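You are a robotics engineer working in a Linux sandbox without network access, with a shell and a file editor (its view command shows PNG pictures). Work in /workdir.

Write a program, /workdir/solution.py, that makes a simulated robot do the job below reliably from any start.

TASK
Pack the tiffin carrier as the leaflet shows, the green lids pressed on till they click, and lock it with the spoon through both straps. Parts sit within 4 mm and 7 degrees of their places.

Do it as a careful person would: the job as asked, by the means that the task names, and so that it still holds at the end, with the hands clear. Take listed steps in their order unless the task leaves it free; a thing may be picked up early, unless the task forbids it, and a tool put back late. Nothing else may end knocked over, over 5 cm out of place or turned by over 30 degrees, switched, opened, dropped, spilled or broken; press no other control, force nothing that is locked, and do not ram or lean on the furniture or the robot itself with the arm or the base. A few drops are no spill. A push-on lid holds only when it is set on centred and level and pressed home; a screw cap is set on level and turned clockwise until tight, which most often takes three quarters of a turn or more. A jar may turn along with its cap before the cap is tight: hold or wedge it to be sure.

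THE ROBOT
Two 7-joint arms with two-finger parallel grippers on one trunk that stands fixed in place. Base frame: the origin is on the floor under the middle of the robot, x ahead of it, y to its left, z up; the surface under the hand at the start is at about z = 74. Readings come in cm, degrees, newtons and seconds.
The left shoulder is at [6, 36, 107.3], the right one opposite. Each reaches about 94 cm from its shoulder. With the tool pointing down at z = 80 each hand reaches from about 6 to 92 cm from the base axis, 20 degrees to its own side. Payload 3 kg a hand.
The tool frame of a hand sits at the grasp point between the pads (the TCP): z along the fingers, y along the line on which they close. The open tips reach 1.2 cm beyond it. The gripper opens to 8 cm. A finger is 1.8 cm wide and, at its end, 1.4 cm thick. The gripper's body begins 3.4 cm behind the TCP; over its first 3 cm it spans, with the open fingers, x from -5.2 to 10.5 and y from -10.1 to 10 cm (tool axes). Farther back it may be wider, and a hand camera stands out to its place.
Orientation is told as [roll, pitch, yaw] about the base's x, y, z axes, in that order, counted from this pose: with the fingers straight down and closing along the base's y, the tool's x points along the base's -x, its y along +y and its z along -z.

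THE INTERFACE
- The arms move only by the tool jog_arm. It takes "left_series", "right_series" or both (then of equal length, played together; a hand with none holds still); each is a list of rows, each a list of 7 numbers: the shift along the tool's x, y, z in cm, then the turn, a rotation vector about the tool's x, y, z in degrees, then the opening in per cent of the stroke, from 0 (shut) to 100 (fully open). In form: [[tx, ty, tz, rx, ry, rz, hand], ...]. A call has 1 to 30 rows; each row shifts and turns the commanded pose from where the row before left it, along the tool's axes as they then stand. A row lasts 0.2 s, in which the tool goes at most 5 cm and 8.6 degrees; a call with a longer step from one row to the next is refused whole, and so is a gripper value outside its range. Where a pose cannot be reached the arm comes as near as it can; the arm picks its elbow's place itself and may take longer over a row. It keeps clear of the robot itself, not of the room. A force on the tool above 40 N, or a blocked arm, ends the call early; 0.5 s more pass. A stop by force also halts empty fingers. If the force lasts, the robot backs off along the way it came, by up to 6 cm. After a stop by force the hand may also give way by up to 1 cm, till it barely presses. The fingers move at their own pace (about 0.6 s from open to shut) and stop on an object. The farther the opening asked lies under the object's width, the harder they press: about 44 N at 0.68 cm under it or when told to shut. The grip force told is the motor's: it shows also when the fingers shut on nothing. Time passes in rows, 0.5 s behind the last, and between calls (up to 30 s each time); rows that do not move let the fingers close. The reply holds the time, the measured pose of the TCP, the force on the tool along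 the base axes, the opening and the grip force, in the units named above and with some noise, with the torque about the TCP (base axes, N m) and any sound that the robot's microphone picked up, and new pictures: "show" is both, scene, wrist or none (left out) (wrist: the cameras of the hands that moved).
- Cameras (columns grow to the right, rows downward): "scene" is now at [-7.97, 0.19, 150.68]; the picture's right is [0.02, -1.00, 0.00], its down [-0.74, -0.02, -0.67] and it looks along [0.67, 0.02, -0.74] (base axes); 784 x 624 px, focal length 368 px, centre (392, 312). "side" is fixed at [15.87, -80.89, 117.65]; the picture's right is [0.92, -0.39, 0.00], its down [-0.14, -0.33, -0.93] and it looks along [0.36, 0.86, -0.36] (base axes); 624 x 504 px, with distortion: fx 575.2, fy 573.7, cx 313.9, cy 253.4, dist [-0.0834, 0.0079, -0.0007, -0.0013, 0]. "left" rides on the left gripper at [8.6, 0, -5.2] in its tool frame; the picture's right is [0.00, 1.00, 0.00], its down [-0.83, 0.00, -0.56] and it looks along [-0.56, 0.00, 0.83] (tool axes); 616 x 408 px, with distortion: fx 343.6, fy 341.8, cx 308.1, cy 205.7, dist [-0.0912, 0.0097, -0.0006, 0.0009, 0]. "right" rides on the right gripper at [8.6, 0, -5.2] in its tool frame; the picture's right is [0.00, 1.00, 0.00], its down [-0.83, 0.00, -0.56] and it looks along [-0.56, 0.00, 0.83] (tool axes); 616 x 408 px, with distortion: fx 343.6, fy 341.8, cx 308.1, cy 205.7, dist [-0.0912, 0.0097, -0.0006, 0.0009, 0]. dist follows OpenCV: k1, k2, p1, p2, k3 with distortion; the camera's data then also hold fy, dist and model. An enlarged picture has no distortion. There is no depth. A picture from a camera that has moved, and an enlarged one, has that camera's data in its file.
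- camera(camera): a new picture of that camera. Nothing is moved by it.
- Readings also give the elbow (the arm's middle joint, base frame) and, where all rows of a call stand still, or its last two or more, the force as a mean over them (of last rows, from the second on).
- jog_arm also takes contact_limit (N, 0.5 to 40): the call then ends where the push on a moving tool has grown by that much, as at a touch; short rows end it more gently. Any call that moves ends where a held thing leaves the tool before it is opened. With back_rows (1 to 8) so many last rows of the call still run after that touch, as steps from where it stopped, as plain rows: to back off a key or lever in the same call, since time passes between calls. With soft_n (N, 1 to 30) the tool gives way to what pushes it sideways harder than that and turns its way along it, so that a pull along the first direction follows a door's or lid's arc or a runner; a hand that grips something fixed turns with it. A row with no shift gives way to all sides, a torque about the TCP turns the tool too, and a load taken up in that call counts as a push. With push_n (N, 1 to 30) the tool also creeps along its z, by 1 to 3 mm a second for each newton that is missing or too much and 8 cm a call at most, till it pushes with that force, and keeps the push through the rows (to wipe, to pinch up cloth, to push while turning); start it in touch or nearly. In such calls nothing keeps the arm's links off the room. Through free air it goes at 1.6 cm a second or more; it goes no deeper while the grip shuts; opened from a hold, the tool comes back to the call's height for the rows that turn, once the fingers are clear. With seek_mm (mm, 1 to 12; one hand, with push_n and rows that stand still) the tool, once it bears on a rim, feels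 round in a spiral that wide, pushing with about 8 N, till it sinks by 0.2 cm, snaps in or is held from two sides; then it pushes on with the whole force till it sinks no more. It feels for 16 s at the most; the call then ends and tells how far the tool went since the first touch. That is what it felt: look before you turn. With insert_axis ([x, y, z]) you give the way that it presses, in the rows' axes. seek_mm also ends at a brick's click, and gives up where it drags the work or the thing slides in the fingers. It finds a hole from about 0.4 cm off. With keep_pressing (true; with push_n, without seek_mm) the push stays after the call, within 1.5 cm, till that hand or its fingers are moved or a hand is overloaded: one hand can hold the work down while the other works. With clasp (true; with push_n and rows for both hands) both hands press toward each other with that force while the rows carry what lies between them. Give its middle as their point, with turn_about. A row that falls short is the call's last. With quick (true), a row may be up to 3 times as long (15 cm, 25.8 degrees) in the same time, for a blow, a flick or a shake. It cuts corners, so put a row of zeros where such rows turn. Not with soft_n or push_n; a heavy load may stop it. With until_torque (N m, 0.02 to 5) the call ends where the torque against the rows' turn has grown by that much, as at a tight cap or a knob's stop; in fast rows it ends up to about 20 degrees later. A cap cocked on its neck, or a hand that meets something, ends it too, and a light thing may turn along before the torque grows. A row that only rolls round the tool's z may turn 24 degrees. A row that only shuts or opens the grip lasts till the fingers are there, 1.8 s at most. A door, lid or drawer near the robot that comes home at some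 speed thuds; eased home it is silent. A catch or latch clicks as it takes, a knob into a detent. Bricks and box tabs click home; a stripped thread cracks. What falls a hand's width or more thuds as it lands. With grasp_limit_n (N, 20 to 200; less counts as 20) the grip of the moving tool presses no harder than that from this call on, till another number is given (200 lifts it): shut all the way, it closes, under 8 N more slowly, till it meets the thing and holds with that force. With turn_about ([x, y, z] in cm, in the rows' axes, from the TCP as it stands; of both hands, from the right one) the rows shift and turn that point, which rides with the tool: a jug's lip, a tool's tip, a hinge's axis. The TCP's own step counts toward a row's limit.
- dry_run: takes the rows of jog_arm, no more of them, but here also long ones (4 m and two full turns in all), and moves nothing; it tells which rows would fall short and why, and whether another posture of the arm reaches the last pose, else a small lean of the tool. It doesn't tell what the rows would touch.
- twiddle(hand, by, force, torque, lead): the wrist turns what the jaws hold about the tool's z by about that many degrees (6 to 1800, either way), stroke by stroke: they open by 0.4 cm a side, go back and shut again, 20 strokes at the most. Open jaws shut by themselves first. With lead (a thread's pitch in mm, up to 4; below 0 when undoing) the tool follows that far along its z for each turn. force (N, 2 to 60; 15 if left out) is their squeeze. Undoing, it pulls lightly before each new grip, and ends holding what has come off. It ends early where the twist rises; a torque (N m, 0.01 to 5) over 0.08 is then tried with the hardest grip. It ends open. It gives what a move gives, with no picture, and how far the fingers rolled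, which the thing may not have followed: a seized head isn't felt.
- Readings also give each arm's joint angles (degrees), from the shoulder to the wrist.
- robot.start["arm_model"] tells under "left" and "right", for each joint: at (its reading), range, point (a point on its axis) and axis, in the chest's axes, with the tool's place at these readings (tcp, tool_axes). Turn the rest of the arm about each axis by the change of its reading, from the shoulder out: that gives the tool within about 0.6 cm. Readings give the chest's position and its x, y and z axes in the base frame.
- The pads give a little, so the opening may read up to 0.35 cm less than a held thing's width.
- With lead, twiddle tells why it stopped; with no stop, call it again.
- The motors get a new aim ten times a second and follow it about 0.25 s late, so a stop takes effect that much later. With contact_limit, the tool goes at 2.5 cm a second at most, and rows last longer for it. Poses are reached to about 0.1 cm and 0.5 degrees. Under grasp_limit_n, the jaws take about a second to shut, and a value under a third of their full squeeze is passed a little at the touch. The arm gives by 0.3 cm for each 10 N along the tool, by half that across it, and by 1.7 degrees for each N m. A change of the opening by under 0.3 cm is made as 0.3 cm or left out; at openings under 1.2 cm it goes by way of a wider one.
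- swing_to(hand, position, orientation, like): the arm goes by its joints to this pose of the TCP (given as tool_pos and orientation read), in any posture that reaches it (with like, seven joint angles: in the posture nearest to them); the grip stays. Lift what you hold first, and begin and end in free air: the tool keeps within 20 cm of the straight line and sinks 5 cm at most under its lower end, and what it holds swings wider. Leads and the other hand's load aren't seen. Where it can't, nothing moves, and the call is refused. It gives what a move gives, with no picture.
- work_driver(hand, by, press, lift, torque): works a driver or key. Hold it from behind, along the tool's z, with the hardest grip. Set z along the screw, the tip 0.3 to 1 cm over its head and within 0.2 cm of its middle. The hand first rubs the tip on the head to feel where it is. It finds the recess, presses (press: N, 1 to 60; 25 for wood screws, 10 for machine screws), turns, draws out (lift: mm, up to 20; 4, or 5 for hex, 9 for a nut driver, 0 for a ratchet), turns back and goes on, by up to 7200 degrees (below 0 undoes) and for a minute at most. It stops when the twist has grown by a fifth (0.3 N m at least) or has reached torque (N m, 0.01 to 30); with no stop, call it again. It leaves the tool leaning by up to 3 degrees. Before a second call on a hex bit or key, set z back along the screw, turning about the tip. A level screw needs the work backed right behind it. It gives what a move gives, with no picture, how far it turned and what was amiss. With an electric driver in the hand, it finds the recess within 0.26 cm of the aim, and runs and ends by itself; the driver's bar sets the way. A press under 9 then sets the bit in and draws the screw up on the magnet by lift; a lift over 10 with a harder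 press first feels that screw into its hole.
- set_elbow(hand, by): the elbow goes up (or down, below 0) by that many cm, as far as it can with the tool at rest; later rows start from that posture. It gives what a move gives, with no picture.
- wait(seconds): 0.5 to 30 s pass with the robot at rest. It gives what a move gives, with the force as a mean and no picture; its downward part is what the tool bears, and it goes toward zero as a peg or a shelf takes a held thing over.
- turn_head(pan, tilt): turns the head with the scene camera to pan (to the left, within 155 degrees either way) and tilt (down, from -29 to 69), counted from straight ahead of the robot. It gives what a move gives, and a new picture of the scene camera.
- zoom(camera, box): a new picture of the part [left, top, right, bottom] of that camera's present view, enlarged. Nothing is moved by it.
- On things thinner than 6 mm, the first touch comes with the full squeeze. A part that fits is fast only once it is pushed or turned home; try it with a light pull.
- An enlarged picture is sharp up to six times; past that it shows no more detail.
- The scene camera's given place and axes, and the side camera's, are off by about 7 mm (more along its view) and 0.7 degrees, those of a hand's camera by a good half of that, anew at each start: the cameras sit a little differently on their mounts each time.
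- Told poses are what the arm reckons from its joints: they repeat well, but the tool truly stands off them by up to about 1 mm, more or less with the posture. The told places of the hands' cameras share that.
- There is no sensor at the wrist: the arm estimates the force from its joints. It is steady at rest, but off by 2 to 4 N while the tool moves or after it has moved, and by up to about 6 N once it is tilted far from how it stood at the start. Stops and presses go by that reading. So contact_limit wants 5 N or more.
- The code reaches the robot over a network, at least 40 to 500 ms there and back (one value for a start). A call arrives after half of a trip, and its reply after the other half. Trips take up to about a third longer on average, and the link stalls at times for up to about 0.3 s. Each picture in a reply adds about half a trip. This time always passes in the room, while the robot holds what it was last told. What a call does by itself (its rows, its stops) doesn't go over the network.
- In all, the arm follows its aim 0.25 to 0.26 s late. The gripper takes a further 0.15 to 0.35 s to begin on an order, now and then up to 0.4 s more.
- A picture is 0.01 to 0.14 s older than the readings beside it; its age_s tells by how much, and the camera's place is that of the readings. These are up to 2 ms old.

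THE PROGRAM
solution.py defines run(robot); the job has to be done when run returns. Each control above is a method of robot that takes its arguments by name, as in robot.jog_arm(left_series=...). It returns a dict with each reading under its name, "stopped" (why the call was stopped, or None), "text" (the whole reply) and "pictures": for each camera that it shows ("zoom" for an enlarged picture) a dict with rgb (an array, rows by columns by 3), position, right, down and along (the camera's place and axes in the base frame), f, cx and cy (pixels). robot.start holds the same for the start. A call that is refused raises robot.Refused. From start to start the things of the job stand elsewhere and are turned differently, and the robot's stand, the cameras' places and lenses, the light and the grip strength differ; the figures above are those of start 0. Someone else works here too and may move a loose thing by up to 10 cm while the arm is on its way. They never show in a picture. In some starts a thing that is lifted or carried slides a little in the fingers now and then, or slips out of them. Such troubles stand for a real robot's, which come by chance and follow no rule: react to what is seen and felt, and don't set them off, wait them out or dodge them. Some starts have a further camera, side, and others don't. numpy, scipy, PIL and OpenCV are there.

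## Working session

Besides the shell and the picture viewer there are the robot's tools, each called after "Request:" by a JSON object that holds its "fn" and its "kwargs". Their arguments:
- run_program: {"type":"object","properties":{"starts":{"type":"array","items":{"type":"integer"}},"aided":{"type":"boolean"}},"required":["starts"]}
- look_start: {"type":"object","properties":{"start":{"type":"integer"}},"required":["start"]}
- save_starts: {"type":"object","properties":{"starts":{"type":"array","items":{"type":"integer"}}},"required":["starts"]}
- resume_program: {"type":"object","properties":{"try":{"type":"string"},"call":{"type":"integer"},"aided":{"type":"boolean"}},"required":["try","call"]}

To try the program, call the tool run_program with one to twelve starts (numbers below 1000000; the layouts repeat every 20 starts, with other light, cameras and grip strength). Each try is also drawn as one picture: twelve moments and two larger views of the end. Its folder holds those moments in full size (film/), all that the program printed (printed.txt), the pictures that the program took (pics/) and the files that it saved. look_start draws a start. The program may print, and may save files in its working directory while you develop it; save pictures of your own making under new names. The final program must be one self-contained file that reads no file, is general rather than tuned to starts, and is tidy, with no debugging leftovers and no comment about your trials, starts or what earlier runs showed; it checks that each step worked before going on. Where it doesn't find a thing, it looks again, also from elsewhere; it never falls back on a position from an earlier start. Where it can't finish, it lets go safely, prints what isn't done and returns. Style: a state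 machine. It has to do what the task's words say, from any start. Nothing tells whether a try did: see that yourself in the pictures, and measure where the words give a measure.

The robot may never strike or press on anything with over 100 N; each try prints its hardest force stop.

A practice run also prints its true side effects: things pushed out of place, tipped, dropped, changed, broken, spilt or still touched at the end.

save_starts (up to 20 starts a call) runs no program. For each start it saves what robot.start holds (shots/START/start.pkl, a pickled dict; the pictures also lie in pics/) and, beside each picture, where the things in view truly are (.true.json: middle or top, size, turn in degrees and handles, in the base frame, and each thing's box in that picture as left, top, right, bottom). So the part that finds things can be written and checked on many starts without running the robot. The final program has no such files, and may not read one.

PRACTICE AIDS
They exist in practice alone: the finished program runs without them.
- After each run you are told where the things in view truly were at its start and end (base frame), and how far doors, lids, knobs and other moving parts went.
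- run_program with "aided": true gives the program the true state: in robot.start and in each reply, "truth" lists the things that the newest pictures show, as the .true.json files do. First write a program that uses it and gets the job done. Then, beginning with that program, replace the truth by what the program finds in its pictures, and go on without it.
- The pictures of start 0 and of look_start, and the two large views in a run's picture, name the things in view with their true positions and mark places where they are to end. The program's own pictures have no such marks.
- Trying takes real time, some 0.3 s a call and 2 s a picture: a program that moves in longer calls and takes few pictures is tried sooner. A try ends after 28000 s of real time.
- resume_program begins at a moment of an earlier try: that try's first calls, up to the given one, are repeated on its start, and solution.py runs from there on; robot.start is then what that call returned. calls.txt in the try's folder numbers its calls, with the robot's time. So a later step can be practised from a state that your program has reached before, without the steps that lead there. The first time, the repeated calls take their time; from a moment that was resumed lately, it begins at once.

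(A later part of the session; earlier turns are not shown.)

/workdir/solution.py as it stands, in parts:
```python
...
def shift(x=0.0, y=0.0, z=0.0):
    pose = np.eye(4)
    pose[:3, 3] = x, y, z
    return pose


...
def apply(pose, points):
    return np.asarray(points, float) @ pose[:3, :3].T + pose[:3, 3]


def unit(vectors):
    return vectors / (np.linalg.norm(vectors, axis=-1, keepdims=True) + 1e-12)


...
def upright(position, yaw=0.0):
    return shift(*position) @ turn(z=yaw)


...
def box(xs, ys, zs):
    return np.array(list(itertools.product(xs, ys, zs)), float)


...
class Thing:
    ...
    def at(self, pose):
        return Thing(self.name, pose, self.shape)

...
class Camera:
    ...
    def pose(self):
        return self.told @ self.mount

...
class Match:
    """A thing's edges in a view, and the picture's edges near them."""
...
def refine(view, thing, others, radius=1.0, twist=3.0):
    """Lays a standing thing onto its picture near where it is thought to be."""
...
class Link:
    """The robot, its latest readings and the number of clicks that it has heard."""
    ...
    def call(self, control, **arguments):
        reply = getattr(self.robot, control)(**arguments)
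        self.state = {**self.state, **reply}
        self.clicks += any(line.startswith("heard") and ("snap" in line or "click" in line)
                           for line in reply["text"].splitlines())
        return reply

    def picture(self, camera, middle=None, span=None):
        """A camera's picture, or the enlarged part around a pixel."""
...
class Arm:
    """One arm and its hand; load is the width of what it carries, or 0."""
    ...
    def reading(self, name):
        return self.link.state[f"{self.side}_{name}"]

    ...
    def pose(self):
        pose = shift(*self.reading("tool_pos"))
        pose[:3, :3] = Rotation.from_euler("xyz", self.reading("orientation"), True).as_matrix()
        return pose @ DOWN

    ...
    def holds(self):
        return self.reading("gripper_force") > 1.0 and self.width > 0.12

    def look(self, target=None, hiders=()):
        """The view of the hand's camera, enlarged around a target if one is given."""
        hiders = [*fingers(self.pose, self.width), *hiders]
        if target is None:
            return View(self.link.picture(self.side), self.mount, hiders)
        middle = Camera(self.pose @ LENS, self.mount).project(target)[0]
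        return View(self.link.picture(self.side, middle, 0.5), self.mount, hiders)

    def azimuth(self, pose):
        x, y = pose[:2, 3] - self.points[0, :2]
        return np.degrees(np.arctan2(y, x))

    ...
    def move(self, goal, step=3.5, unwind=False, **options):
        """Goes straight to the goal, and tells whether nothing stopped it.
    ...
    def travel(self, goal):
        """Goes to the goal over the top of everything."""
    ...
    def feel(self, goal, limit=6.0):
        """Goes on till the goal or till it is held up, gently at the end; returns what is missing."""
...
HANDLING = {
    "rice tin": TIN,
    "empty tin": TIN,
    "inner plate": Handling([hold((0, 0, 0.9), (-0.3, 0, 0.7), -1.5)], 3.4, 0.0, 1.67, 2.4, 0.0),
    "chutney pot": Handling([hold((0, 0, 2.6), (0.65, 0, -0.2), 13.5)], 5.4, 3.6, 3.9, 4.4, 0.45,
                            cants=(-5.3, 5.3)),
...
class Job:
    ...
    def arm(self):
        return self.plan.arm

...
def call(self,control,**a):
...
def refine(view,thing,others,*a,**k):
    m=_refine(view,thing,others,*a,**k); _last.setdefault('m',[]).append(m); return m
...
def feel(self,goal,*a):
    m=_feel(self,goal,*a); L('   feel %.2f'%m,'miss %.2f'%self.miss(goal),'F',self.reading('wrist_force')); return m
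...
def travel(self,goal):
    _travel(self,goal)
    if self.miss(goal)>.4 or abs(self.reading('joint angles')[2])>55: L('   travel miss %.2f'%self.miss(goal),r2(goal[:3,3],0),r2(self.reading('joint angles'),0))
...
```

```bash
cd /workdir && python3 dev/show.py 020_start5 1 p14S:raw p15S:raw && grep -n "find.*handle\|find.*spoon" runs/020_start*/log.txt | cut -c1-170
```

```text
(1248, 784, 3)
runs/020_start1/log.txt:12:   find p2S handle [60.6,-25.4] err[-0.24,-1.48,0.01] yaw-0.9 [0.64,0.64,0.2,0.18]
runs/020_start1/log.txt:13:   find p2S spoon [37.6,-39.6] err[-0.53,-1.29,0.0] yaw-1.0 [0.8,0.74,0.58,0.52]
runs/020_start1/log.txt:27:   find p14S handle [60.8,-23.9] err[0.03,0.02,-0.0] yaw-0.1 [0.64,0.64,0.18,0.18]
runs/020_start1/log.txt:28:   find p14S spoon [38.4,-38.3] err[0.1,0.02,-0.0] yaw-0.1 [0.81,0.79,0.62,0.54]
runs/020_start1/log.txt:233:   find p60S handle [60.8,-23.9] err[0.03,0.02,0.0] yaw-0.1 [0.78,0.61,0.19,0.19]
runs/020_start1/log.txt:234:   find p60S spoon [38.4,-38.3] err[0.1,0.02,-0.0] yaw-0.1 [0.81,0.79,0.41,0.3]
runs/020_start3/log.txt:12:   find p2S handle [55.2,-37.9] err[-2.05,1.79,-0.0] yaw-0.7 [0.59,0.08,0.07,0.04]
runs/020_start3/log.txt:13:   find p2S spoon [0.25,0.2,0.13,0.12]
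runs/020_start3/log.txt:27:   find p14S handle [57.1,-39.6] err[-0.19,0.11,-0.0] yaw0.2 [0.72,0.72,0.12,0.1]
runs/020_start3/log.txt:28:   find p14S spoon [0.13,0.12,0.12,0.12]
runs/020_start3/log.txt:363:   find p88r spoon [0.35,0.33,0.26,0.07]
runs/020_start3/log.txt:364:   find p89r spoon [24.0,-33.9] err[-9.32,19.41,0.0] yaw0.2 [0.38,0.35,0.16,0.15]
runs/020_start3/log.txt:372:   find p90l spoon [0.34,0.32,0.23,0.15]
runs/020_start3/log.txt:379:   find p92r spoon [33.1,-53.2] err[-0.15,0.2,-0.0] yaw-0.1 [0.84,0.38,0.34,0.31]
runs/020_start4/log.txt:12:   find p2S handle [72.5,-20.4] err[0.35,-0.27,0.0] yaw-0.3 [0.76,0.75,0.71,0.71]
runs/020_start4/log.txt:13:   find p2S spoon [48.8,-33.3] err[0.31,-0.42,0.0] yaw0.1 [0.81,0.81,0.51,0.19]
runs/020_start4/log.txt:27:   find p14S handle [72.4,-20.0] err[0.17,0.09,-0.0] yaw-0.3 [0.76,0.71,0.71,0.31]
runs/020_start4/log.txt:28:   find p14S spoon [48.7,-32.8] err[0.29,0.09,-0.0] yaw0.0 [0.81,0.81,0.32,0.16]
runs/020_start5/log.txt:12:   find p2S handle [0.18,0.16,0.16,0.16]
runs/020_start5/log.txt:13:   find p2S spoon [39.4,-48.9] err[1.04,-0.59,0.0] yaw0.5 [0.82,0.27,0.24,0.23]
runs/020_start5/log.txt:27:   find p14S handle [0.26,0.18,0.16,0.15]
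runs/020_start5/log.txt:28:   find p14S spoon [38.5,-48.6] err[0.2,-0.23,-0.0] yaw0.1 [0.82,0.24,0.21,0.21]
runs/020_start6/log.txt:12:   find p2S handle [54.9,-27.8] err[-0.9,1.11,-0.0] yaw0.3 [0.74,0.74,0.68,0.67]
runs/020_start6/log.txt:13:   find p2S spoon [32.8,-42.5] err[-0.54,0.86,-0.0] yaw0.4 [0.78,0.31,0.23,0.16]
runs/020_start6/log.txt:27:   find p14S handle [55.7,-28.9] err[-0.08,-0.02,-0.0] yaw-0.2 [0.78,0.78,0.66,0.49]
runs/020_start6/log.txt:28:   find p14S spoon [33.3,-43.4] err[0.02,-0.08,-0.0] yaw-0.2 [0.81,0.41,0.24,0.15]
runs/020_start7/log.txt:12:   find p2S handle [70.5,-25.7] err[0.03,-2.22,0.0] yaw-1.3 [0.75,0.75,0.7,0.7]
runs/020_start7/log.txt:13:   find p2S spoon [46.7,-38.0] err[-0.14,-1.71,-0.0] yaw-1.3 [0.8,0.8,0.69,0.68]
runs/020_start7/log.txt:27:   find p14S handle [70.4,-23.6] err[-0.14,-0.1,0.0] yaw-0.5 [0.76,0.76,0.74,0.74]
runs/020_start7/log.txt:28:   find p14S spoon [46.9,-36.3] err[-0.0,0.07,0.0] yaw-0.6 [0.81,0.8,0.67,0.57]
runs/020_start7/log.txt:384:   find p84S handle [70.4,-23.6] err[-0.15,-0.1,0.0] yaw-0.5 [0.76,0.76,0.73,0.73]
runs/020_start7/log.txt:385:   find p84S spoon [46.9,-36.3] err[-0.0,0.07,0.0] yaw-0.6 [0.81,0.8,0.24,0.2]
runs/020_start7/log.txt:404:   find p99S handle [70.4,-23.6] err[-0.14,-0.1,0.0] yaw-0.5 [0.76,0.76,0.74,0.74]
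runs/020_start7/log.txt:405:   find p99S spoon [46.9,-36.3] err[-0.0,0.07,0.0] yaw-0.6 [0.81,0.8,0.5,0.25]
runs/020_start8/log.txt:12:   find p2S handle [70.8,-29.9] err[0.03,-0.99,0.0] yaw-0.5 [0.74,0.74,0.19,0.18]
runs/020_start8/log.txt:13:   find p2S spoon [48.0,-44.3] err[-0.2,-0.96,0.0] yaw-0.5 [0.83,0.82,0.32,0.18]
runs/020_start8/log.txt:27:   find p14S handle [70.9,-28.8] err[0.06,0.08,0.0] yaw0.2 [0.75,0.75,0.75,0.19]
runs/020_start8/log.txt:28:   find p14S spoon [48.5,-43.4] err[0.18,-0.0,0.0] yaw-0.1 [0.83,0.83,0.21,0.21]
runs/020_start9/log.txt:12:   find p2S handle [66.9,-24.4] err[1.14,-0.53,0.0] yaw-0.0 [0.67,0.66,0.66,0.28]
runs/020_start9/log.txt:13:   find p2S spoon [44.1,-38.9] err[0.84,-0.52,0.0] yaw-0.1 [0.83,0.83,0.59,0.58]
runs/020_start9/log.txt:27:   find p14S handle [65.8,-24.0] err[-0.01,-0.06,0.0] yaw0.0 [0.67,0.67,0.67,0.67]
runs/020_start9/log.txt:28:   find p14S spoon [43.3,-38.4] err[0.01,-0.09,0.0] yaw-0.1 [0.84,0.84,0.62,0.62]
```

```bash
cd /workdir && for s in 7; do echo == $s; awk '/CHOOSE idli/{f=1} f' runs/020_start$s/log.txt | grep -v "^   find p[0-9]*[rl] idli" | cut -c1-170 | head -120; done
```

```text
== 7
#376 t=763 cpu=69 CHOOSE idli
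   plan right take 0.0 put 7.9 [81.2,-38.2,74.0] yaw 180 place [2.53,0.04,10.2] 180
#376 t=763 cpu=70 APPROACH idli
   loc p67r idli L0.75 q0.75 n44 d [0.06,-0.06,-0.0] 0.0 err[-0.23,-0.03,0.0] 
   loc p68r idli L0.79 q0.79 n91 d [0.07,0.03,0.02] 0.0 err[-0.16,-0.01,0.02] 
#383 t=779 cpu=70 GRASP idli
   feel 0.07 miss 0.11 F [-1.7, 0.4, 0.6]
   grip 4.35 4.4 0.7 F [-1.7, 0.3, 0.6]
   grip 4.85 4.9 0.2 F [-1.6, 0.2, 0.6]
   grip 4.3 4.3 0.0 F [-1.7, 0.4, 0.4]
   grip 4.85 4.8 0.2 F [-1.8, 0.4, 0.4]
   grip 4.25 4.22 0.9 F [-1.7, 0.2, 0.5]
   grip 4.85 4.83 0.0 F [-1.5, 0.5, 0.6]
   grip 4.1899999999999995 4.22 0.2 F [-1.6, 0.3, 0.6]
   grip 4.85 4.83 0.0 F [-1.8, 0.5, 0.6]
   grip 4.109999999999999 4.05 5.4 F [-1.7, 0.4, 0.7]
#397 t=808 cpu=70 LIFT idli
#398 t=810 cpu=70 CARRY idli
   free ['p69r'] idli L0.31 d [0.0,0.06,-0.16] [-0.0,2.9,0.0] err[-0.1,-0.12,-0.16]
#401 t=816 cpu=70 SET_ASIDE idli
   feel 0.02 miss 0.03 F [-1.5, -0.3, 0.5]
   grip 6.0 5.95 0.1 F [-1.2, -0.3, 0.7]
#407 t=834 cpu=70 CHOOSE idli
   plan right take 0.0 put 7.9 [81.3,-38.2,74.0] yaw -180 place [2.53,0.04,10.2] 180
#407 t=834 cpu=72 APPROACH idli
   loc p70r idli L0.72 q0.72 n44 d [0.09,-0.01,-0.02] 0.0 err[-0.24,0.01,-0.0] 
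   loc p71r idli L0.67 q0.67 n91 d [-0.07,-0.01,-0.0] -0.0 err[-0.17,0.02,-0.0] 
#412 t=840 cpu=72 GRASP idli
   feel 0.02 miss 0.05 F [-1.5, -0.8, 1.4]
   grip 4.35 4.35 0.1 F [-1.6, -0.7, 1.4]
   grip 4.85 4.85 0.0 F [-1.6, -0.7, 1.6]
   grip 4.3 4.25 0.0 F [-1.7, -0.8, 1.5]
   grip 4.85 4.85 0.1 F [-1.5, -0.7, 1.4]
   grip 4.25 4.25 0.0 F [-1.4, -0.9, 1.4]
   grip 4.85 4.85 0.2 F [-1.5, -0.8, 1.5]
   grip 4.1899999999999995 4.2 2.1 F [-1.7, -0.7, 1.4]
#424 t=861 cpu=72 LIFT idli
#425 t=863 cpu=72 CARRY idli
   free ['p72r'] idli L0.36 d [0.0,-0.01,-0.82] [0.1,8.2,-0.0] err[-0.1,-0.07,-0.76]
#428 t=869 cpu=72 SET_ASIDE idli
   feel 0.08 miss 0.08 F [-0.3, -1.5, 1.1]
   grip 6.0 6.0 0.1 F [-0.3, -1.6, 0.5]
#434 t=887 cpu=72 CHOOSE idli
   plan right take 0.0 put 7.9 [81.3,-38.2,74.0] yaw 180 place [2.53,0.04,10.2] 180
#434 t=887 cpu=74 APPROACH idli
   loc p73r idli L0.73 q0.73 n44 d [0.08,-0.05,0.0] 0.0 err[-0.25,-0.03,-0.0] 
   loc p74r idli L0.67 q0.67 n91 d [-0.08,0.0,-0.0] -0.0 err[-0.17,-0.03,-0.0] 
#439 t=893 cpu=74 GRASP idli
   feel -0.02 miss 0.03 F [-0.9, -0.8, -0.4]
   grip 4.35 4.3 0.0 F [-1.8, -0.3, 0.4]
   grip 4.85 4.8 0.0 F [-1.7, -0.4, 0.4]
   grip 4.3 4.3 0.0 F [-1.8, -0.4, 0.5]
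   grip 4.85 4.8 0.1 F [-1.9, -0.3, 0.2]
   grip 4.25 4.22 0.3 F [-1.8, -0.4, 0.3]
   grip 4.85 4.83 0.0 F [-1.8, -0.2, 0.4]
   grip 4.1899999999999995 4.22 0.3 F [-1.7, -0.6, 0.4]
   grip 4.85 4.83 0.1 F [-1.9, -0.4, 0.5]
   grip 4.109999999999999 4.05 5.0 F [-1.9, -0.3, 0.3]
#453 t=922 cpu=74 LIFT idli
#454 t=925 cpu=74 CARRY idli
   free ['p75r'] idli L0.29 d [0.0,0.07,-0.11] [0.0,2.2,-0.0] err[-0.13,-0.14,-0.18]
#457 t=931 cpu=74 SET_ASIDE idli
   feel 0.07 miss 0.07 F [-0.8, -0.1, 0.2]
   grip 6.0 5.95 0.0 F [0.6, -0.2, -0.3]
#463 t=948 cpu=74 CHOOSE idli
   plan right take 0.0 put 7.9 [81.3,-38.1,74.0] yaw 180 place [2.53,0.04,10.2] 180
#463 t=948 cpu=76 APPROACH idli
   loc p76r idli L0.72 q0.72 n44 d [0.07,-0.04,0.0] 0.0 err[-0.24,0.01,-0.0] 
   loc p77r idli L0.66 q0.66 n91 d [-0.09,-0.02,-0.0] 0.0 err[-0.15,0.03,-0.0] 
#468 t=955 cpu=76 GRASP idli
   feel -0.04 miss 0.05 F [-1.4, -0.7, -0.1]
   grip 4.35 4.35 0.0 F [-1.2, -0.5, 0.0]
   grip 4.85 4.85 0.1 F [-1.3, -0.6, -0.1]
   grip 4.3 4.25 0.0 F [-1.4, -0.6, 0.2]
   grip 4.85 4.85 0.1 F [-1.4, -0.5, -0.1]
   grip 4.25 4.25 0.0 F [-1.4, -0.9, 0.0]
   grip 4.85 4.85 0.1 F [-1.4, -0.6, 0.2]
   grip 4.1899999999999995 4.2 2.4 F [-1.4, -0.6, -0.2]
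#478 t=973 cpu=76 LIFT idli
#479 t=975 cpu=76 CARRY idli
   free ['p78r'] idli L0.36 d [0.0,-0.01,-0.77] [-0.0,7.7,0.0] err[-0.16,-0.04,-0.72]
   loc p78r carrier L0.54 q0.54 n1065 d [-0.25,-0.18,-0.04] -0.2 err[-0.28,-0.04,-0.04] yaw0.2 
#482 t=981 cpu=77 ALIGN idli
   free ['p79r'] idli L0.41 d [0.0,-0.08,0.56] [0.1,1.5,-0.0] err[-0.15,0.05,-0.2]
   loc p79r carrier L0.47 q0.47 n786 d [0.02,0.07,-0.0] -0.0 err[-0.26,0.02,-0.04] yaw0.1 
   free ['p80r'] idli L0.40 d [0.0,0.01,-0.0] [0.0,0.9,-0.0] err[-0.14,0.03,-0.12]
   loc p80r carrier L0.47 q0.47 n809 d [-0.0,-0.01,-0.02] 0.0 err[-0.26,0.01,-0.06] yaw0.2 
#490 t=993 cpu=79 LOWER idli
   feel 0.00 miss 0.08 F [-1.4, -0.7, 0.0]
   loc p81r carrier L0.36 q0.36 n1047 d [0.01,0.03,0.01] -0.1 err[-0.25,0.04,-0.05] yaw0.1 
   feel 0.07 miss 0.08 F [-1.9, -0.1, 1.8]
#495 t=1004 cpu=79 RELEASE idli
   grip 4.85 4.8 0.0 F [-1.7, 0.3, 2.1]
#498 t=1011 cpu=80 INSPECT idli
   loc p82r carrier L0.50 q0.50 n814 d [-0.05,-0.05,0.02] 0.0 err[-0.31,-0.03,-0.04] yaw0.2 
   free ['p82r'] idli L0.77 d [0.03,0.07,-0.61] [1.0,0.1,-0.0] err[-0.24,-0.1,-0.65]
#501 t=1014 cpu=81 CHOOSE idli
#501 t=1014 cpu=81 SURVEY idli
   find p83s leaflet [91.3,-1.4]  [0.56,0.56,0.55,0.28]
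   find p83s lunch tray [58.7,-29.3]  [0.77,0.64,0.62,0.58]
   find p83s tin tray [59.7,24.8]  [0.78,0.78,0.29,0.27]
   find p84S tiffin lid [68.1,32.5] err[0.0,-0.12,-0.0] [0.89,0.07,0.06,0.06]
   find p84S carrier [64.2,-4.1] err[-0.16,0.09,-0.04] yaw-0.0 [0.62,0.62,0.6,0.6]
   find p84S handle [70.4,-23.6] err[-0.15,-0.1,0.0] yaw-0.5 [0.76,0.76,0.73,0.73]
   find p84S spoon [46.9,-36.3] err[-0.0,0.07,0.0] yaw-0.6 [0.81,0.8,0.24,0.2]
   find p84S idli [55.0,-40.7] err[-0.09,-0.05,0.0] [0.75,0.74,0.17,0.15]
#506 t=1019 cpu=86 CHOOSE idli
#506 t=1019 cpu=86 SEARCH idli
   find p90S idli [0.16,0.14,0.1,0.09]
#539 t=1073 cpu=88 CHOOSE idli
#539 t=1073 cpu=88 SURVEY idli
   find p98s leaflet [91.3,-1.4]  [0.56,0.56,0.55,0.28]
   find p98s lunch tray [58.7,-29.4]  [0.78,0.78,0.65,0.62]
   find p98s tin tray [59.7,24.8]  [0.77,0.77,0.29,0.27]
   find p99S tiffin lid [68.1,32.5] err[0.0,-0.13,-0.0] [0.89,0.06,0.06,0.06]
   find p99S carrier [64.3,-4.1] err[-0.14,0.12,-0.03] yaw-0.1 [0.6,0.6,0.59,0.59]
   find p99S handle [70.4,-23.6] err[-0.14,-0.1,0.0] yaw-0.5 [0.76,0.76,0.74,0.74]
   find p99S spoon [46.9,-36.3] err[-0.0,0.07,0.0] yaw-0.6 [0.81,0.8,0.5,0.25]
   find p99S idli [55.0,-40.7] err[-0.09,-0.05,0.0] [0.75,0.75,0.29,0.17]
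#545 t=1079 cpu=93 CHOOSE idli
```

View /tmp/show.png

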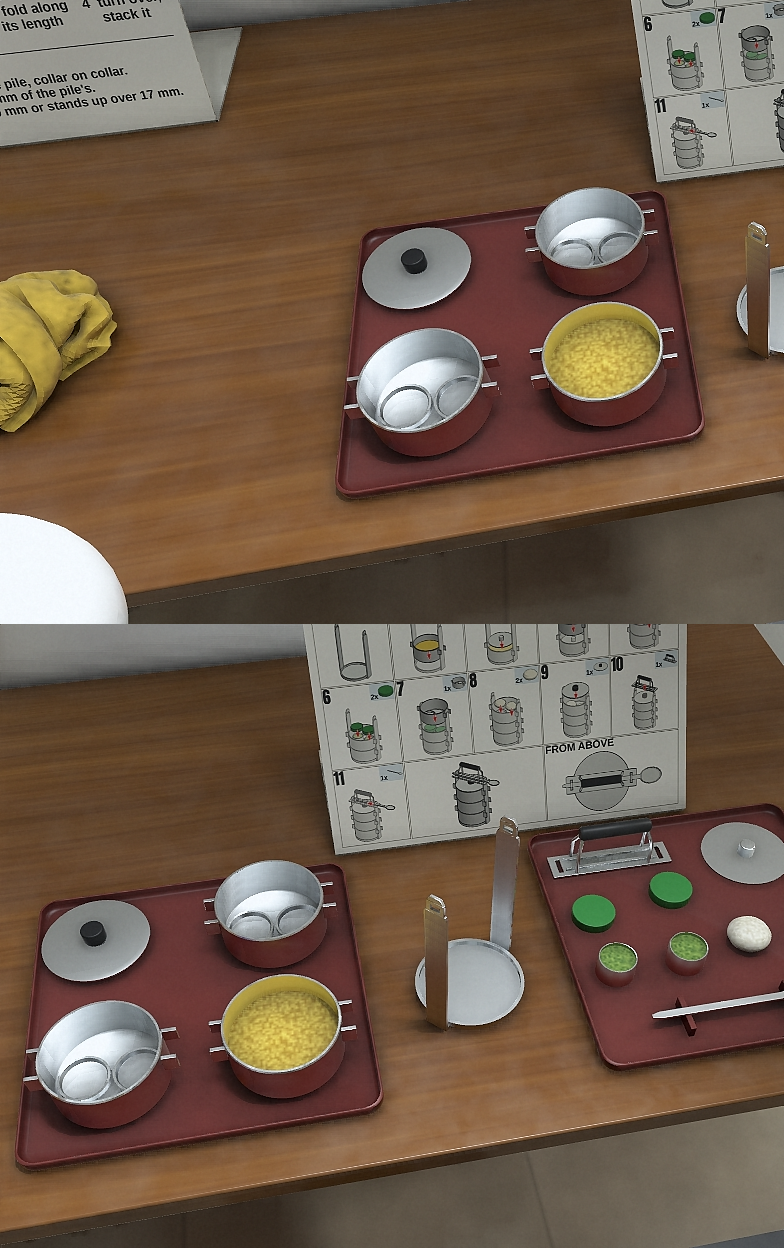

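```bash
cd /workdir && for s in 9; do echo == $s; awk '/CHOOSE idli/{f=1} f' runs/020_start$s/log.txt | grep -v "^   find p\|grip 4.85 4" | cut -c1-150 | head -90; done
```

```text
== 9
#348 t=642 cpu=62 CHOOSE idli
   plan right take 0.1 put 8.0 [51.7,-42.2,74.4] yaw 90 place [-2.51,0.02,10.2] 0
#348 t=642 cpu=63 APPROACH idli
   loc p64r idli L0.79 q0.79 n45 d [0.03,-0.05,0.0] 0.0 err[-0.1,-0.05,0.0] 
   loc p64r spoon L0.89 q0.89 n212 d [-0.02,-0.02,0.0] 0.0 err[-0.01,-0.08,0.0] yaw-0.4 
   loc p65r idli L0.81 q0.81 n93 d [0.04,-0.02,0.02] -0.0 err[-0.06,-0.06,0.02] 
#355 t=654 cpu=64 GRASP idli
   feel -0.05 miss 0.07 F [-0.3, 1.0, 0.4]
   grip 4.35 4.41 0.0 F [-0.5, 0.8, 1.3]
   grip 4.3 4.29 0.0 F [-0.7, 0.8, 1.5]
   grip 4.25 4.29 0.0 F [-0.4, 0.7, 1.3]
   grip 4.1899999999999995 4.18 0.2 F [-0.6, 0.8, 1.3]
   grip 4.109999999999999 4.12 1.4 F [-0.5, 0.9, 1.4]
#368 t=675 cpu=64 LIFT idli
#369 t=678 cpu=64 CARRY idli
   free ['p66r'] idli L0.37 d [0.0,-0.04,-0.14] [0.0,0.8,-0.0] err[-0.04,-0.02,-0.07]
   loc p66r carrier L0.63 q0.63 n984 d [0.06,-0.07,-0.04] 0.1 err[0.06,-0.01,-0.03] yaw-0.0 
#372 t=684 cpu=65 ALIGN idli
   free ['p67r'] idli L0.34 d [-0.0,0.05,-0.01] [-0.1,3.7,0.0] err[-0.11,-0.06,-0.15]
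#378 t=691 cpu=65 SET_ASIDE idli
   feel 0.05 miss 0.11 F [-0.9, -1.5, 1.5]
   grip 6.0 6.03 0.1 F [-0.3, 0.4, 1.8]
#385 t=710 cpu=65 CHOOSE idli
   plan right take 0.1 put 8.0 [51.7,-42.3,74.4] yaw 90 place [-2.51,0.02,10.2] 0
#385 t=710 cpu=65 APPROACH idli
   loc p68r idli L0.71 q0.71 n45 d [0.06,0.13,-0.02] -0.0 err[-0.09,0.0,-0.0] 
   loc p68r spoon L0.88 q0.88 n212 d [0.01,0.0,-0.0] -0.1 err[-0.01,-0.07,0.0] yaw-0.4 
   loc p69r idli L0.63 q0.63 n93 d [-0.01,-0.05,-0.0] -0.0 err[-0.04,-0.01,-0.0] 
#390 t=715 cpu=66 GRASP idli
   feel 0.07 miss 0.10 F [-0.9, -0.7, 2.7]
   grip 4.35 4.32 0.1 F [-0.9, -0.7, 2.6]
   grip 4.3 4.32 0.0 F [-1.1, -1.0, 2.5]
   grip 4.25 4.23 0.1 F [-1.1, -1.0, 2.7]
   grip 4.1899999999999995 4.23 0.0 F [-1.0, -0.8, 2.6]
   grip 4.109999999999999 4.03 5.9 F [-1.1, -0.6, 2.5]
#404 t=738 cpu=66 LIFT idli
#405 t=740 cpu=66 CARRY idli
   free ['p70r'] idli L0.40 d [0.0,0.02,-0.86] [0.0,12.4,-0.0] err[-0.02,-0.01,-0.87]
#408 t=746 cpu=66 SET_ASIDE idli
   feel 0.01 miss 0.05 F [-0.8, 1.5, -0.6]
   grip 6.0 6.03 0.1 F [-1.0, 0.8, 0.8]
#414 t=763 cpu=66 CHOOSE idli
   plan right take 0.1 put 8.0 [51.7,-42.2,74.4] yaw 90 place [-2.51,0.02,10.2] 0
#414 t=763 cpu=67 APPROACH idli
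   loc p71r idli L0.70 q0.70 n45 d [-0.06,0.15,0.0] -0.0 err[-0.09,-0.06,-0.0] 
   loc p71r spoon L0.88 q0.88 n212 d [0.0,-0.0,0.0] 0.1 err[-0.01,-0.07,0.0] yaw-0.4 
   loc p72r idli L0.62 q0.62 n93 d [-0.0,-0.07,-0.0] -0.0 err[-0.02,-0.07,-0.0] 
#419 t=768 cpu=67 GRASP idli
   feel 0.05 miss 0.07 F [-0.3, 1.0, 3.4]
   grip 4.35 4.32 0.0 F [-0.4, 0.9, 3.7]
   grip 4.3 4.32 0.0 F [-0.3, 1.0, 3.5]
   grip 4.25 4.23 0.1 F [-0.5, 1.1, 3.5]
   grip 4.1899999999999995 4.23 0.0 F [-0.4, 0.8, 3.6]
   grip 4.109999999999999 4.03 5.4 F [-0.4, 0.9, 3.7]
#433 t=790 cpu=67 LIFT idli
#434 t=792 cpu=67 CARRY idli
   free ['p73r'] idli L0.34 d [0.02,0.03,-0.46] [0.0,4.7,0.0] err[0.05,-0.0,-0.48]
#437 t=799 cpu=68 SET_ASIDE idli
   feel 0.01 miss 0.09 F [0.1, 1.4, 1.1]
   grip 6.0 6.03 0.0 F [0.1, 1.4, 1.2]
#443 t=815 cpu=68 CHOOSE idli
   plan right take 0.1 put 8.0 [51.6,-42.3,74.4] yaw 90 place [-2.51,0.02,10.2] 0
#443 t=815 cpu=69 APPROACH idli
   loc p74r idli L0.71 q0.71 n45 d [0.05,0.04,0.0] -0.0 err[-0.16,-0.02,-0.0] 
   loc p74r spoon L0.88 q0.88 n212 d [0.0,0.02,0.0] -0.0 err[-0.04,-0.07,0.0] yaw-0.4 
   loc p75r idli L0.63 q0.63 n93 d [-0.03,-0.06,-0.0] -0.0 err[-0.09,-0.04,-0.0] 
#448 t=821 cpu=69 GRASP idli
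   feel -0.03 miss 0.04 F [0.0, 1.6, 2.0]
   grip 4.35 4.32 0.1 F [0.6, 1.4, 2.1]
   grip 4.3 4.32 0.1 F [0.7, 1.2, 1.9]
   grip 4.25 4.23 0.0 F [0.7, 1.2, 1.8]
   grip 4.1899999999999995 4.23 0.0 F [0.6, 1.2, 2.0]
   grip 4.109999999999999 4.12 2.1 F [0.4, 1.1, 1.9]
#462 t=844 cpu=69 LIFT idli
#463 t=846 cpu=69 CARRY idli
   free ['p76r'] idli L0.39 d [0.0,-0.1,-0.16] [-0.0,1.0,-0.0] err[-0.05,-0.09,-0.07]
   loc p76r carrier L0.66 q0.66 n977 d [-0.01,-0.03,-0.02] -0.0 err[0.05,-0.04,-0.04] yaw-0.1 
#466 t=852 cpu=70 ALIGN idli
   free ['p77r'] idli L0.34 d [-0.0,0.06,-0.01] [-0.1,3.4,0.0] err[-0.08,-0.09,-0.1]
#472 t=860 cpu=71 SET_ASIDE idli
   feel -0.04 miss 0.09 F [-1.5, 1.5, 2.0]
   grip 6.0 6.03 0.1 F [-2.7, 1.0, 2.2]
#479 t=878 cpu=71 CHOOSE idli
   plan right take 0.1 put 8.0 [51.6,-42.2,74.4] yaw 90 place [-2.51,0.02,10.2] 0
#479 t=878 cpu=71 APPROACH idli
   loc p78r idli L0.71 q0.71 n45 d [0.11,0.17,0.0] -0.0 err[-0.07,-0.03,-0.0] 
   loc p78r spoon L0.88 q0.88 n212 d [0.01,-0.03,-0.0] -0.0 err[-0.01,-0.06,0.0] yaw-0.4 
   loc p79r idli L0.63 q0.63 n93 d [-0.02,-0.05,-0.0] -0.0 err[-0.01,-0.05,-0.0] 
#484 t=884 cpu=72 GRASP idli
   feel 0.02 miss 0.03 F [0.8, 1.0, 1.7]
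```

```bash
cd /workdir && for s in 9 8 3; do echo == $s; awk '/CHOOSE idli/{f=1} /CHOOSE tiffin lid/{f=0} f' runs/020_start$s/log.txt | grep -E "grip |GRASP|free|jog_arm" | grep -v "grip 4.85 4\|grip 6.0" | sed 's/ F \[.*//' | cut -c1-110 | tr '\n' ';' | sed 's/   */ /g; s/#[0-9]* t=[0-9]* cpu=[0-9]* /\n/g'; echo; done; for r in 019_start0 019_start2; do echo == $r; awk '/CHOOSE idli/{f=1} /CHOOSE tiffin lid/{f=0} f' runs/$r/log.txt | grep -E "grip |GRASP" | grep -v "grip 4.85 4\|grip 6.0" | sed 's/ F \[.*//' | cut -c1-110 | tr '\n' ';' | sed 's/   */ /g; s/#[0-9]* t=[0-9]* cpu=[0-9]* /\n/g'; echo; done; python3 dev/show.py 020_start9 2.5 p65r:idli p69r:idli p79r:idli p66r:idli p70r:idli p77r:idli
```

```text
== 9

GRASP idli; grip 4.35 4.41 0.0; grip 4.3 4.29 0.0; grip 4.25 4.29 0.0; grip 4.1899999999999995 4.18 0.2; grip 4.109999999999999 4.12 1.4; free ['p66r'] idli L0.37 d [0.0,-0.04,-0.14] [0.0,0.8,-0.0] err[-0.04,-0.02,-0.07]; free ['p67r'] idli L0.34 d [-0.0,0.05,-0.01] [-0.1,3.7,0.0] err[-0.11,-0.06,-0.15];
GRASP idli; grip 4.35 4.32 0.1; grip 4.3 4.32 0.0; grip 4.25 4.23 0.1; grip 4.1899999999999995 4.23 0.0; grip 4.109999999999999 4.03 5.9; free ['p70r'] idli L0.40 d [0.0,0.02,-0.86] [0.0,12.4,-0.0] err[-0.02,-0.01,-0.87];
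GRASP idli; grip 4.35 4.32 0.0; grip 4.3 4.32 0.0; grip 4.25 4.23 0.1; grip 4.1899999999999995 4.23 0.0; grip 4.109999999999999 4.03 5.4; free ['p73r'] idli L0.34 d [0.02,0.03,-0.46] [0.0,4.7,0.0] err[0.05,-0.0,-0.48];
GRASP idli; grip 4.35 4.32 0.1; grip 4.3 4.32 0.1; grip 4.25 4.23 0.0; grip 4.1899999999999995 4.23 0.0; grip 4.109999999999999 4.12 2.1; free ['p76r'] idli L0.39 d [0.0,-0.1,-0.16] [-0.0,1.0,-0.0] err[-0.05,-0.09,-0.07]; free ['p77r'] idli L0.34 d [-0.0,0.06,-0.01] [-0.1,3.4,0.0] err[-0.08,-0.09,-0.1];
GRASP idli; grip 4.35 4.32 0.1; grip 4.3 4.32 0.1; grip 4.25 4.23 0.1; grip 4.1899999999999995 4.23 0.1; grip 4.109999999999999 4.09 0.0; grip 3.9999999999999996 4.0 1.6; free ['p80r'] idli L0.36 d [0.0,0.02,-0.81] [0.0,10.6,-0.0] err[-0.03,0.03,-0.77];
GRASP idli; grip 4.35 4.32 0.1; grip 4.3 4.32 0.0; grip 4.25 4.21 0.0; grip 4.1899999999999995 4.21 0.0; grip 4.109999999999999 4.12 0.1; grip 3.9999999999999996 4.03 1.0;
GRASP idli; grip 4.35 4.35 0.1; grip 4.3 4.35 0.0; grip 4.25 4.23 0.1; grip 4.1899999999999995 4.23 0.0; grip 4.109999999999999 4.15 0.2; grip 3.9999999999999996 3.89 5.5;
GRASP idli; grip 4.35 4.38 0.2; grip 4.3 4.29 0.1; grip 4.25 4.29 0.2; grip 4.1899999999999995 4.18 0.0; grip 4.109999999999999 4.09 0.1; grip 3.9999999999999996 4.03 1.2; free ['p87r'] idli L0.37 d [0.0,-0.03,-0.55] [-0.0,1.2,0.0] err[0.02,-0.06,-0.15] TILT1; free ['p88r'] idli L0.35 d [0.0,0.08,0.13] [-0.1,1.2,0.0] err[0.02,-0.01,-0.08] TILT1;
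GRASP idli; grip 4.35 4.32 0.1; grip 4.3 4.32 0.1; grip 4.25 4.23 0.1; grip 4.1899999999999995 4.23 0.2; grip 4.109999999999999 4.12 0.0; grip 3.9999999999999996 4.03 0.9;
== 8

GRASP idli; grip 4.35 4.25 5.4; free ['p73r'] idli L0.40 d [0.0,-0.04,-0.27] [-0.0,1.6,0.0] err[-0.1,0.1,-0.19] TILT1; free ['p74r'] idli L0.41 d [-0.0,0.02,0.03] [0.1,-1.0,-0.0] err[-0.1,0.02,-0.14] TILT1; free ['p76r'] idli L0.55 d [-0.01,-0.02,-0.07] [-0.1,0.1,-0.0] err[0.04,0.13,-0.11];
GRASP idli; grip 4.35 4.39 1.1; grip 4.3 4.32 1.7; free ['p79r'] idli L0.56 d [-0.0,-0.12,-0.65] [-0.1,-0.4,0.0] err[0.02,-0.04,-0.08] TILT2; free ['p80r'] idli L0.45 d [0.0,0.06,-0.01] [-0.1,1.9,-0.0] err[0.07,0.03,-0.03] TILT2; free ['p82r'] idli L0.68 d [0.03,-0.14,0.04] [0.7,0.5,0.0] err[0.08,0.14,-0.0];
== 3

GRASP idli; #371 jog_arm stopped in row 2 (right hand): the held thing left the tool; the commanded pose is now the [; grip 4.35 4.28 5.4; free ['p68r'] idli L0.45 d [-0.0,-0.02,-0.18] [-0.0,-2.0,-0.0] err[-0.02,-0.03,-0.18]; free ['p69r'] idli L0.47 d [0.0,0.02,-0.04] [-0.0,-2.6,0.0] err[-0.07,-0.19,-0.19]; free ['p71r'] idli L0.62 d [-0.11,-0.07,0.11] [0.3,-0.7,0.0] err[-0.1,0.01,0.09];
GRASP idli; grip 4.35 4.4 0.2; grip 4.3 4.31 1.1; grip 4.25 4.28 2.0; free ['p74r'] idli L0.59 d [0.0,0.06,0.01] [-0.0,1.2,0.0] err[-0.13,-0.12,0.05]; free ['p75r'] idli L0.51 d [0.0,-0.0,-0.01] [0.1,2.8,-0.0] err[-0.1,-0.19,-0.04]; free ['p77r'] idli L0.76 d [0.15,0.03,0.22] [0.4,-1.2,0.0] err[-0.1,-0.03,0.2];
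== 019_start0

GRASP idli; grip 4.35 4.25 5.2;
GRASP idli; grip 4.35 4.39 1.3;
GRASP idli; grip 4.35 4.39 0.1; grip 4.3 4.32 1.8;
== 019_start2

GRASP idli; grip 4.35 4.37 0.0; grip 4.3 4.31 0.6; grip 4.25 4.28 2.1;
GRASP idli; grip 4.35 4.4 0.0; grip 4.3 4.21 4.9;
(880, 1416, 3)
```

View /tmp/show.png

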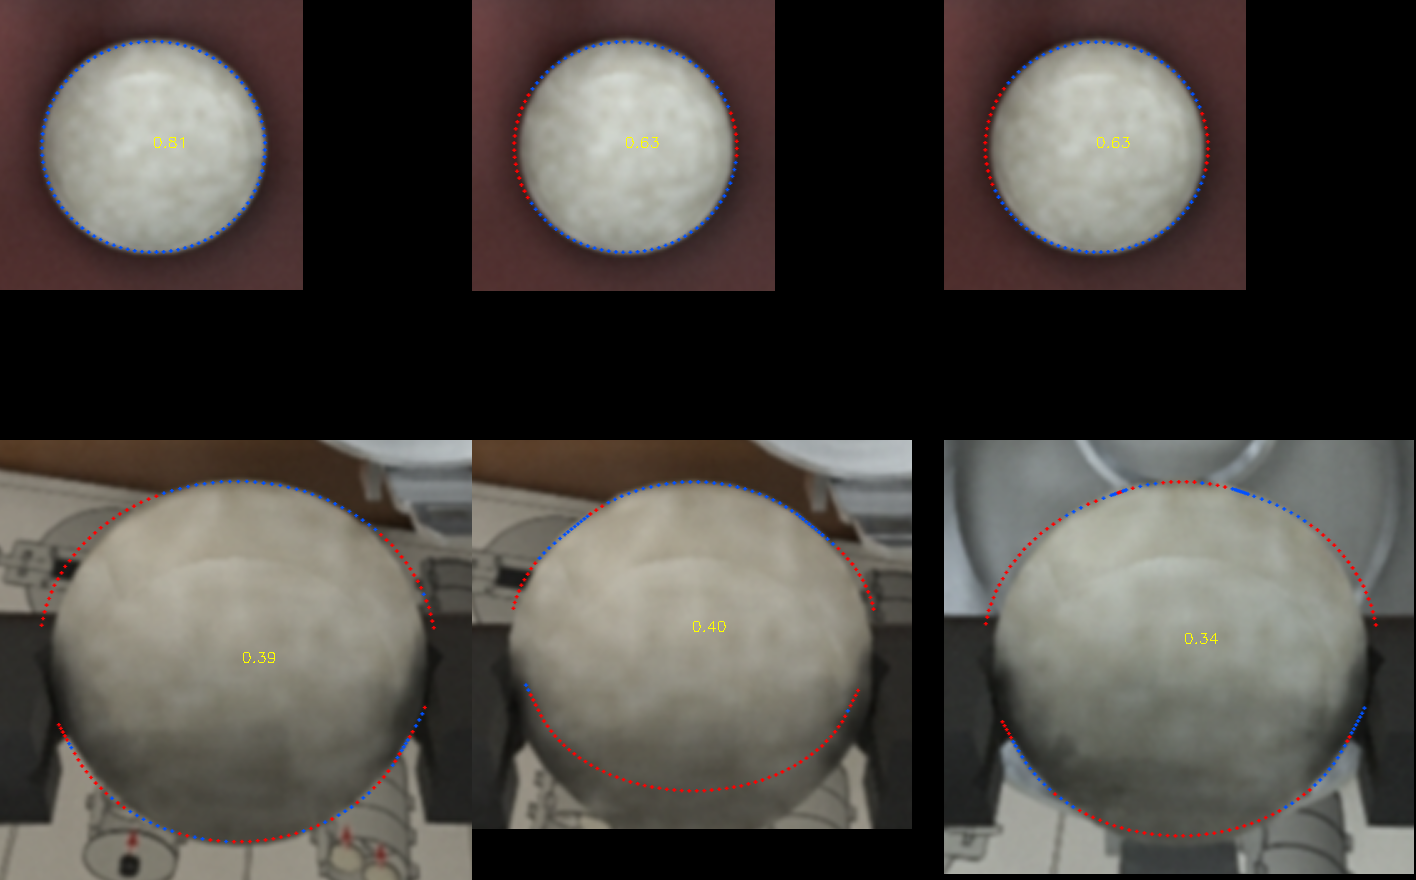

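```bash
cd /workdir && cat > dev/exp3.py <<'EOF'

def extent(arm):
    p=arm.link.picture(arm.side); im=p['rgb'].astype(float)
    return p
def run(robot):
    import pickle
    link=Link(robot); arm=Arm(link,'right')
    idlis=[t for t in robot.start['truth'] if 'idli' in t['name']]
    k=0; out=[]
    def rows(seq,**o):
        r=link.call('jog_arm',right_series=[[0,0,0,0,0,0,100*w/8] for w in seq],**o); arm.opening=seq[-1]
        return '%.2f/%.1f%s'%(arm.width,arm.reading('gripper_force'),'!' if r['stopped'] else '')
    def measure(th):
        v=arm.look(apply(th.pose,(0,0,1.1)))
        t=th.at(th.pose.copy()); refine(v,t,[],1.2)
        m=Match(v,t,[],16); n=unit(m.rates*(1,1,0)); y=arm.pose[:3,1]; out=np.sign(((m.points-t.pose[:3,3])*n).sum(1))
        best=m.offsets[np.arange(m.count),m.clarity.argmax(1)]*out/np.linalg.norm(m.rates,axis=1)
        c=(n@y)*out
        return 4.5+np.median(best[c>.97])+np.median(best[c<-.97]),t
    for t in idlis:
        th=Thing('idli',upright((*t['centre'][:2],t['foot_top_z'][0])))
        for yaw in (-60,0,60):
            def hand(): 
                h=upright(th.pose[:3,3],yaw+arm.azimuth(th.pose))@HANDLING['idli'].holds[0]
                tips=apply(h,box((-.9,.9),(-3.5,3.5),(1.2,)))[:,2].min()
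                return shift(z=max(0,th.pose[2,3]+.12-tips))@h
            arm.opening=6.0; up=shift(z=8)@hand()
            if yaw==-60: arm.travel(up)
            else: arm.move(up)
            w0,seen=measure(th)
            tr=min([q for q in link.state['truth'] if 'idli' in q['name']],key=lambda q:np.linalg.norm(np.array(q['centre'][:2])-th.pose[:2,3]))
            th.pose[:2,3]=tr['centre'][:2]
            arm.move(shift(z=3)@hand()); miss=arm.feel(hand())
            s=STRATS[k%len(STRATS)]; k+=1
            res=[rows(seq,**o) for seq,o in s[1]]
            link.call('wait',seconds=1.0); res.append('%.2f/%.1f'%(arm.width,arm.reading('gripper_force')))
            rows([6.0]*3,grasp_limit_n=200); arm.move(up); w1,_=measure(th)
            print(s[0],' '.join(res),'w0 %.2f dent %.2f'%(w0,w0-w1),'MISS' if miss>.3 else '')
STRATS=[('A435',[([4.35]*3,{})]),('B425',[([4.25]*3,{})]),('C465_435',[([4.67]*3,{}),([4.35]*3,{})]),('D46_43',[([4.62]*3,{}),([4.3]*3,{})]),
 ('Elim43',[([4.3]*5,{'grasp_limit_n':20})]),('Framp43',[(list(np.linspace(6,4.3,25))+[4.3]*2,{})])]
EOF
cat src/p[0-5]*.py dev/exp3.py > solution.py && python3 -m py_compile solution.py && echo ok
```

```text
ok
```

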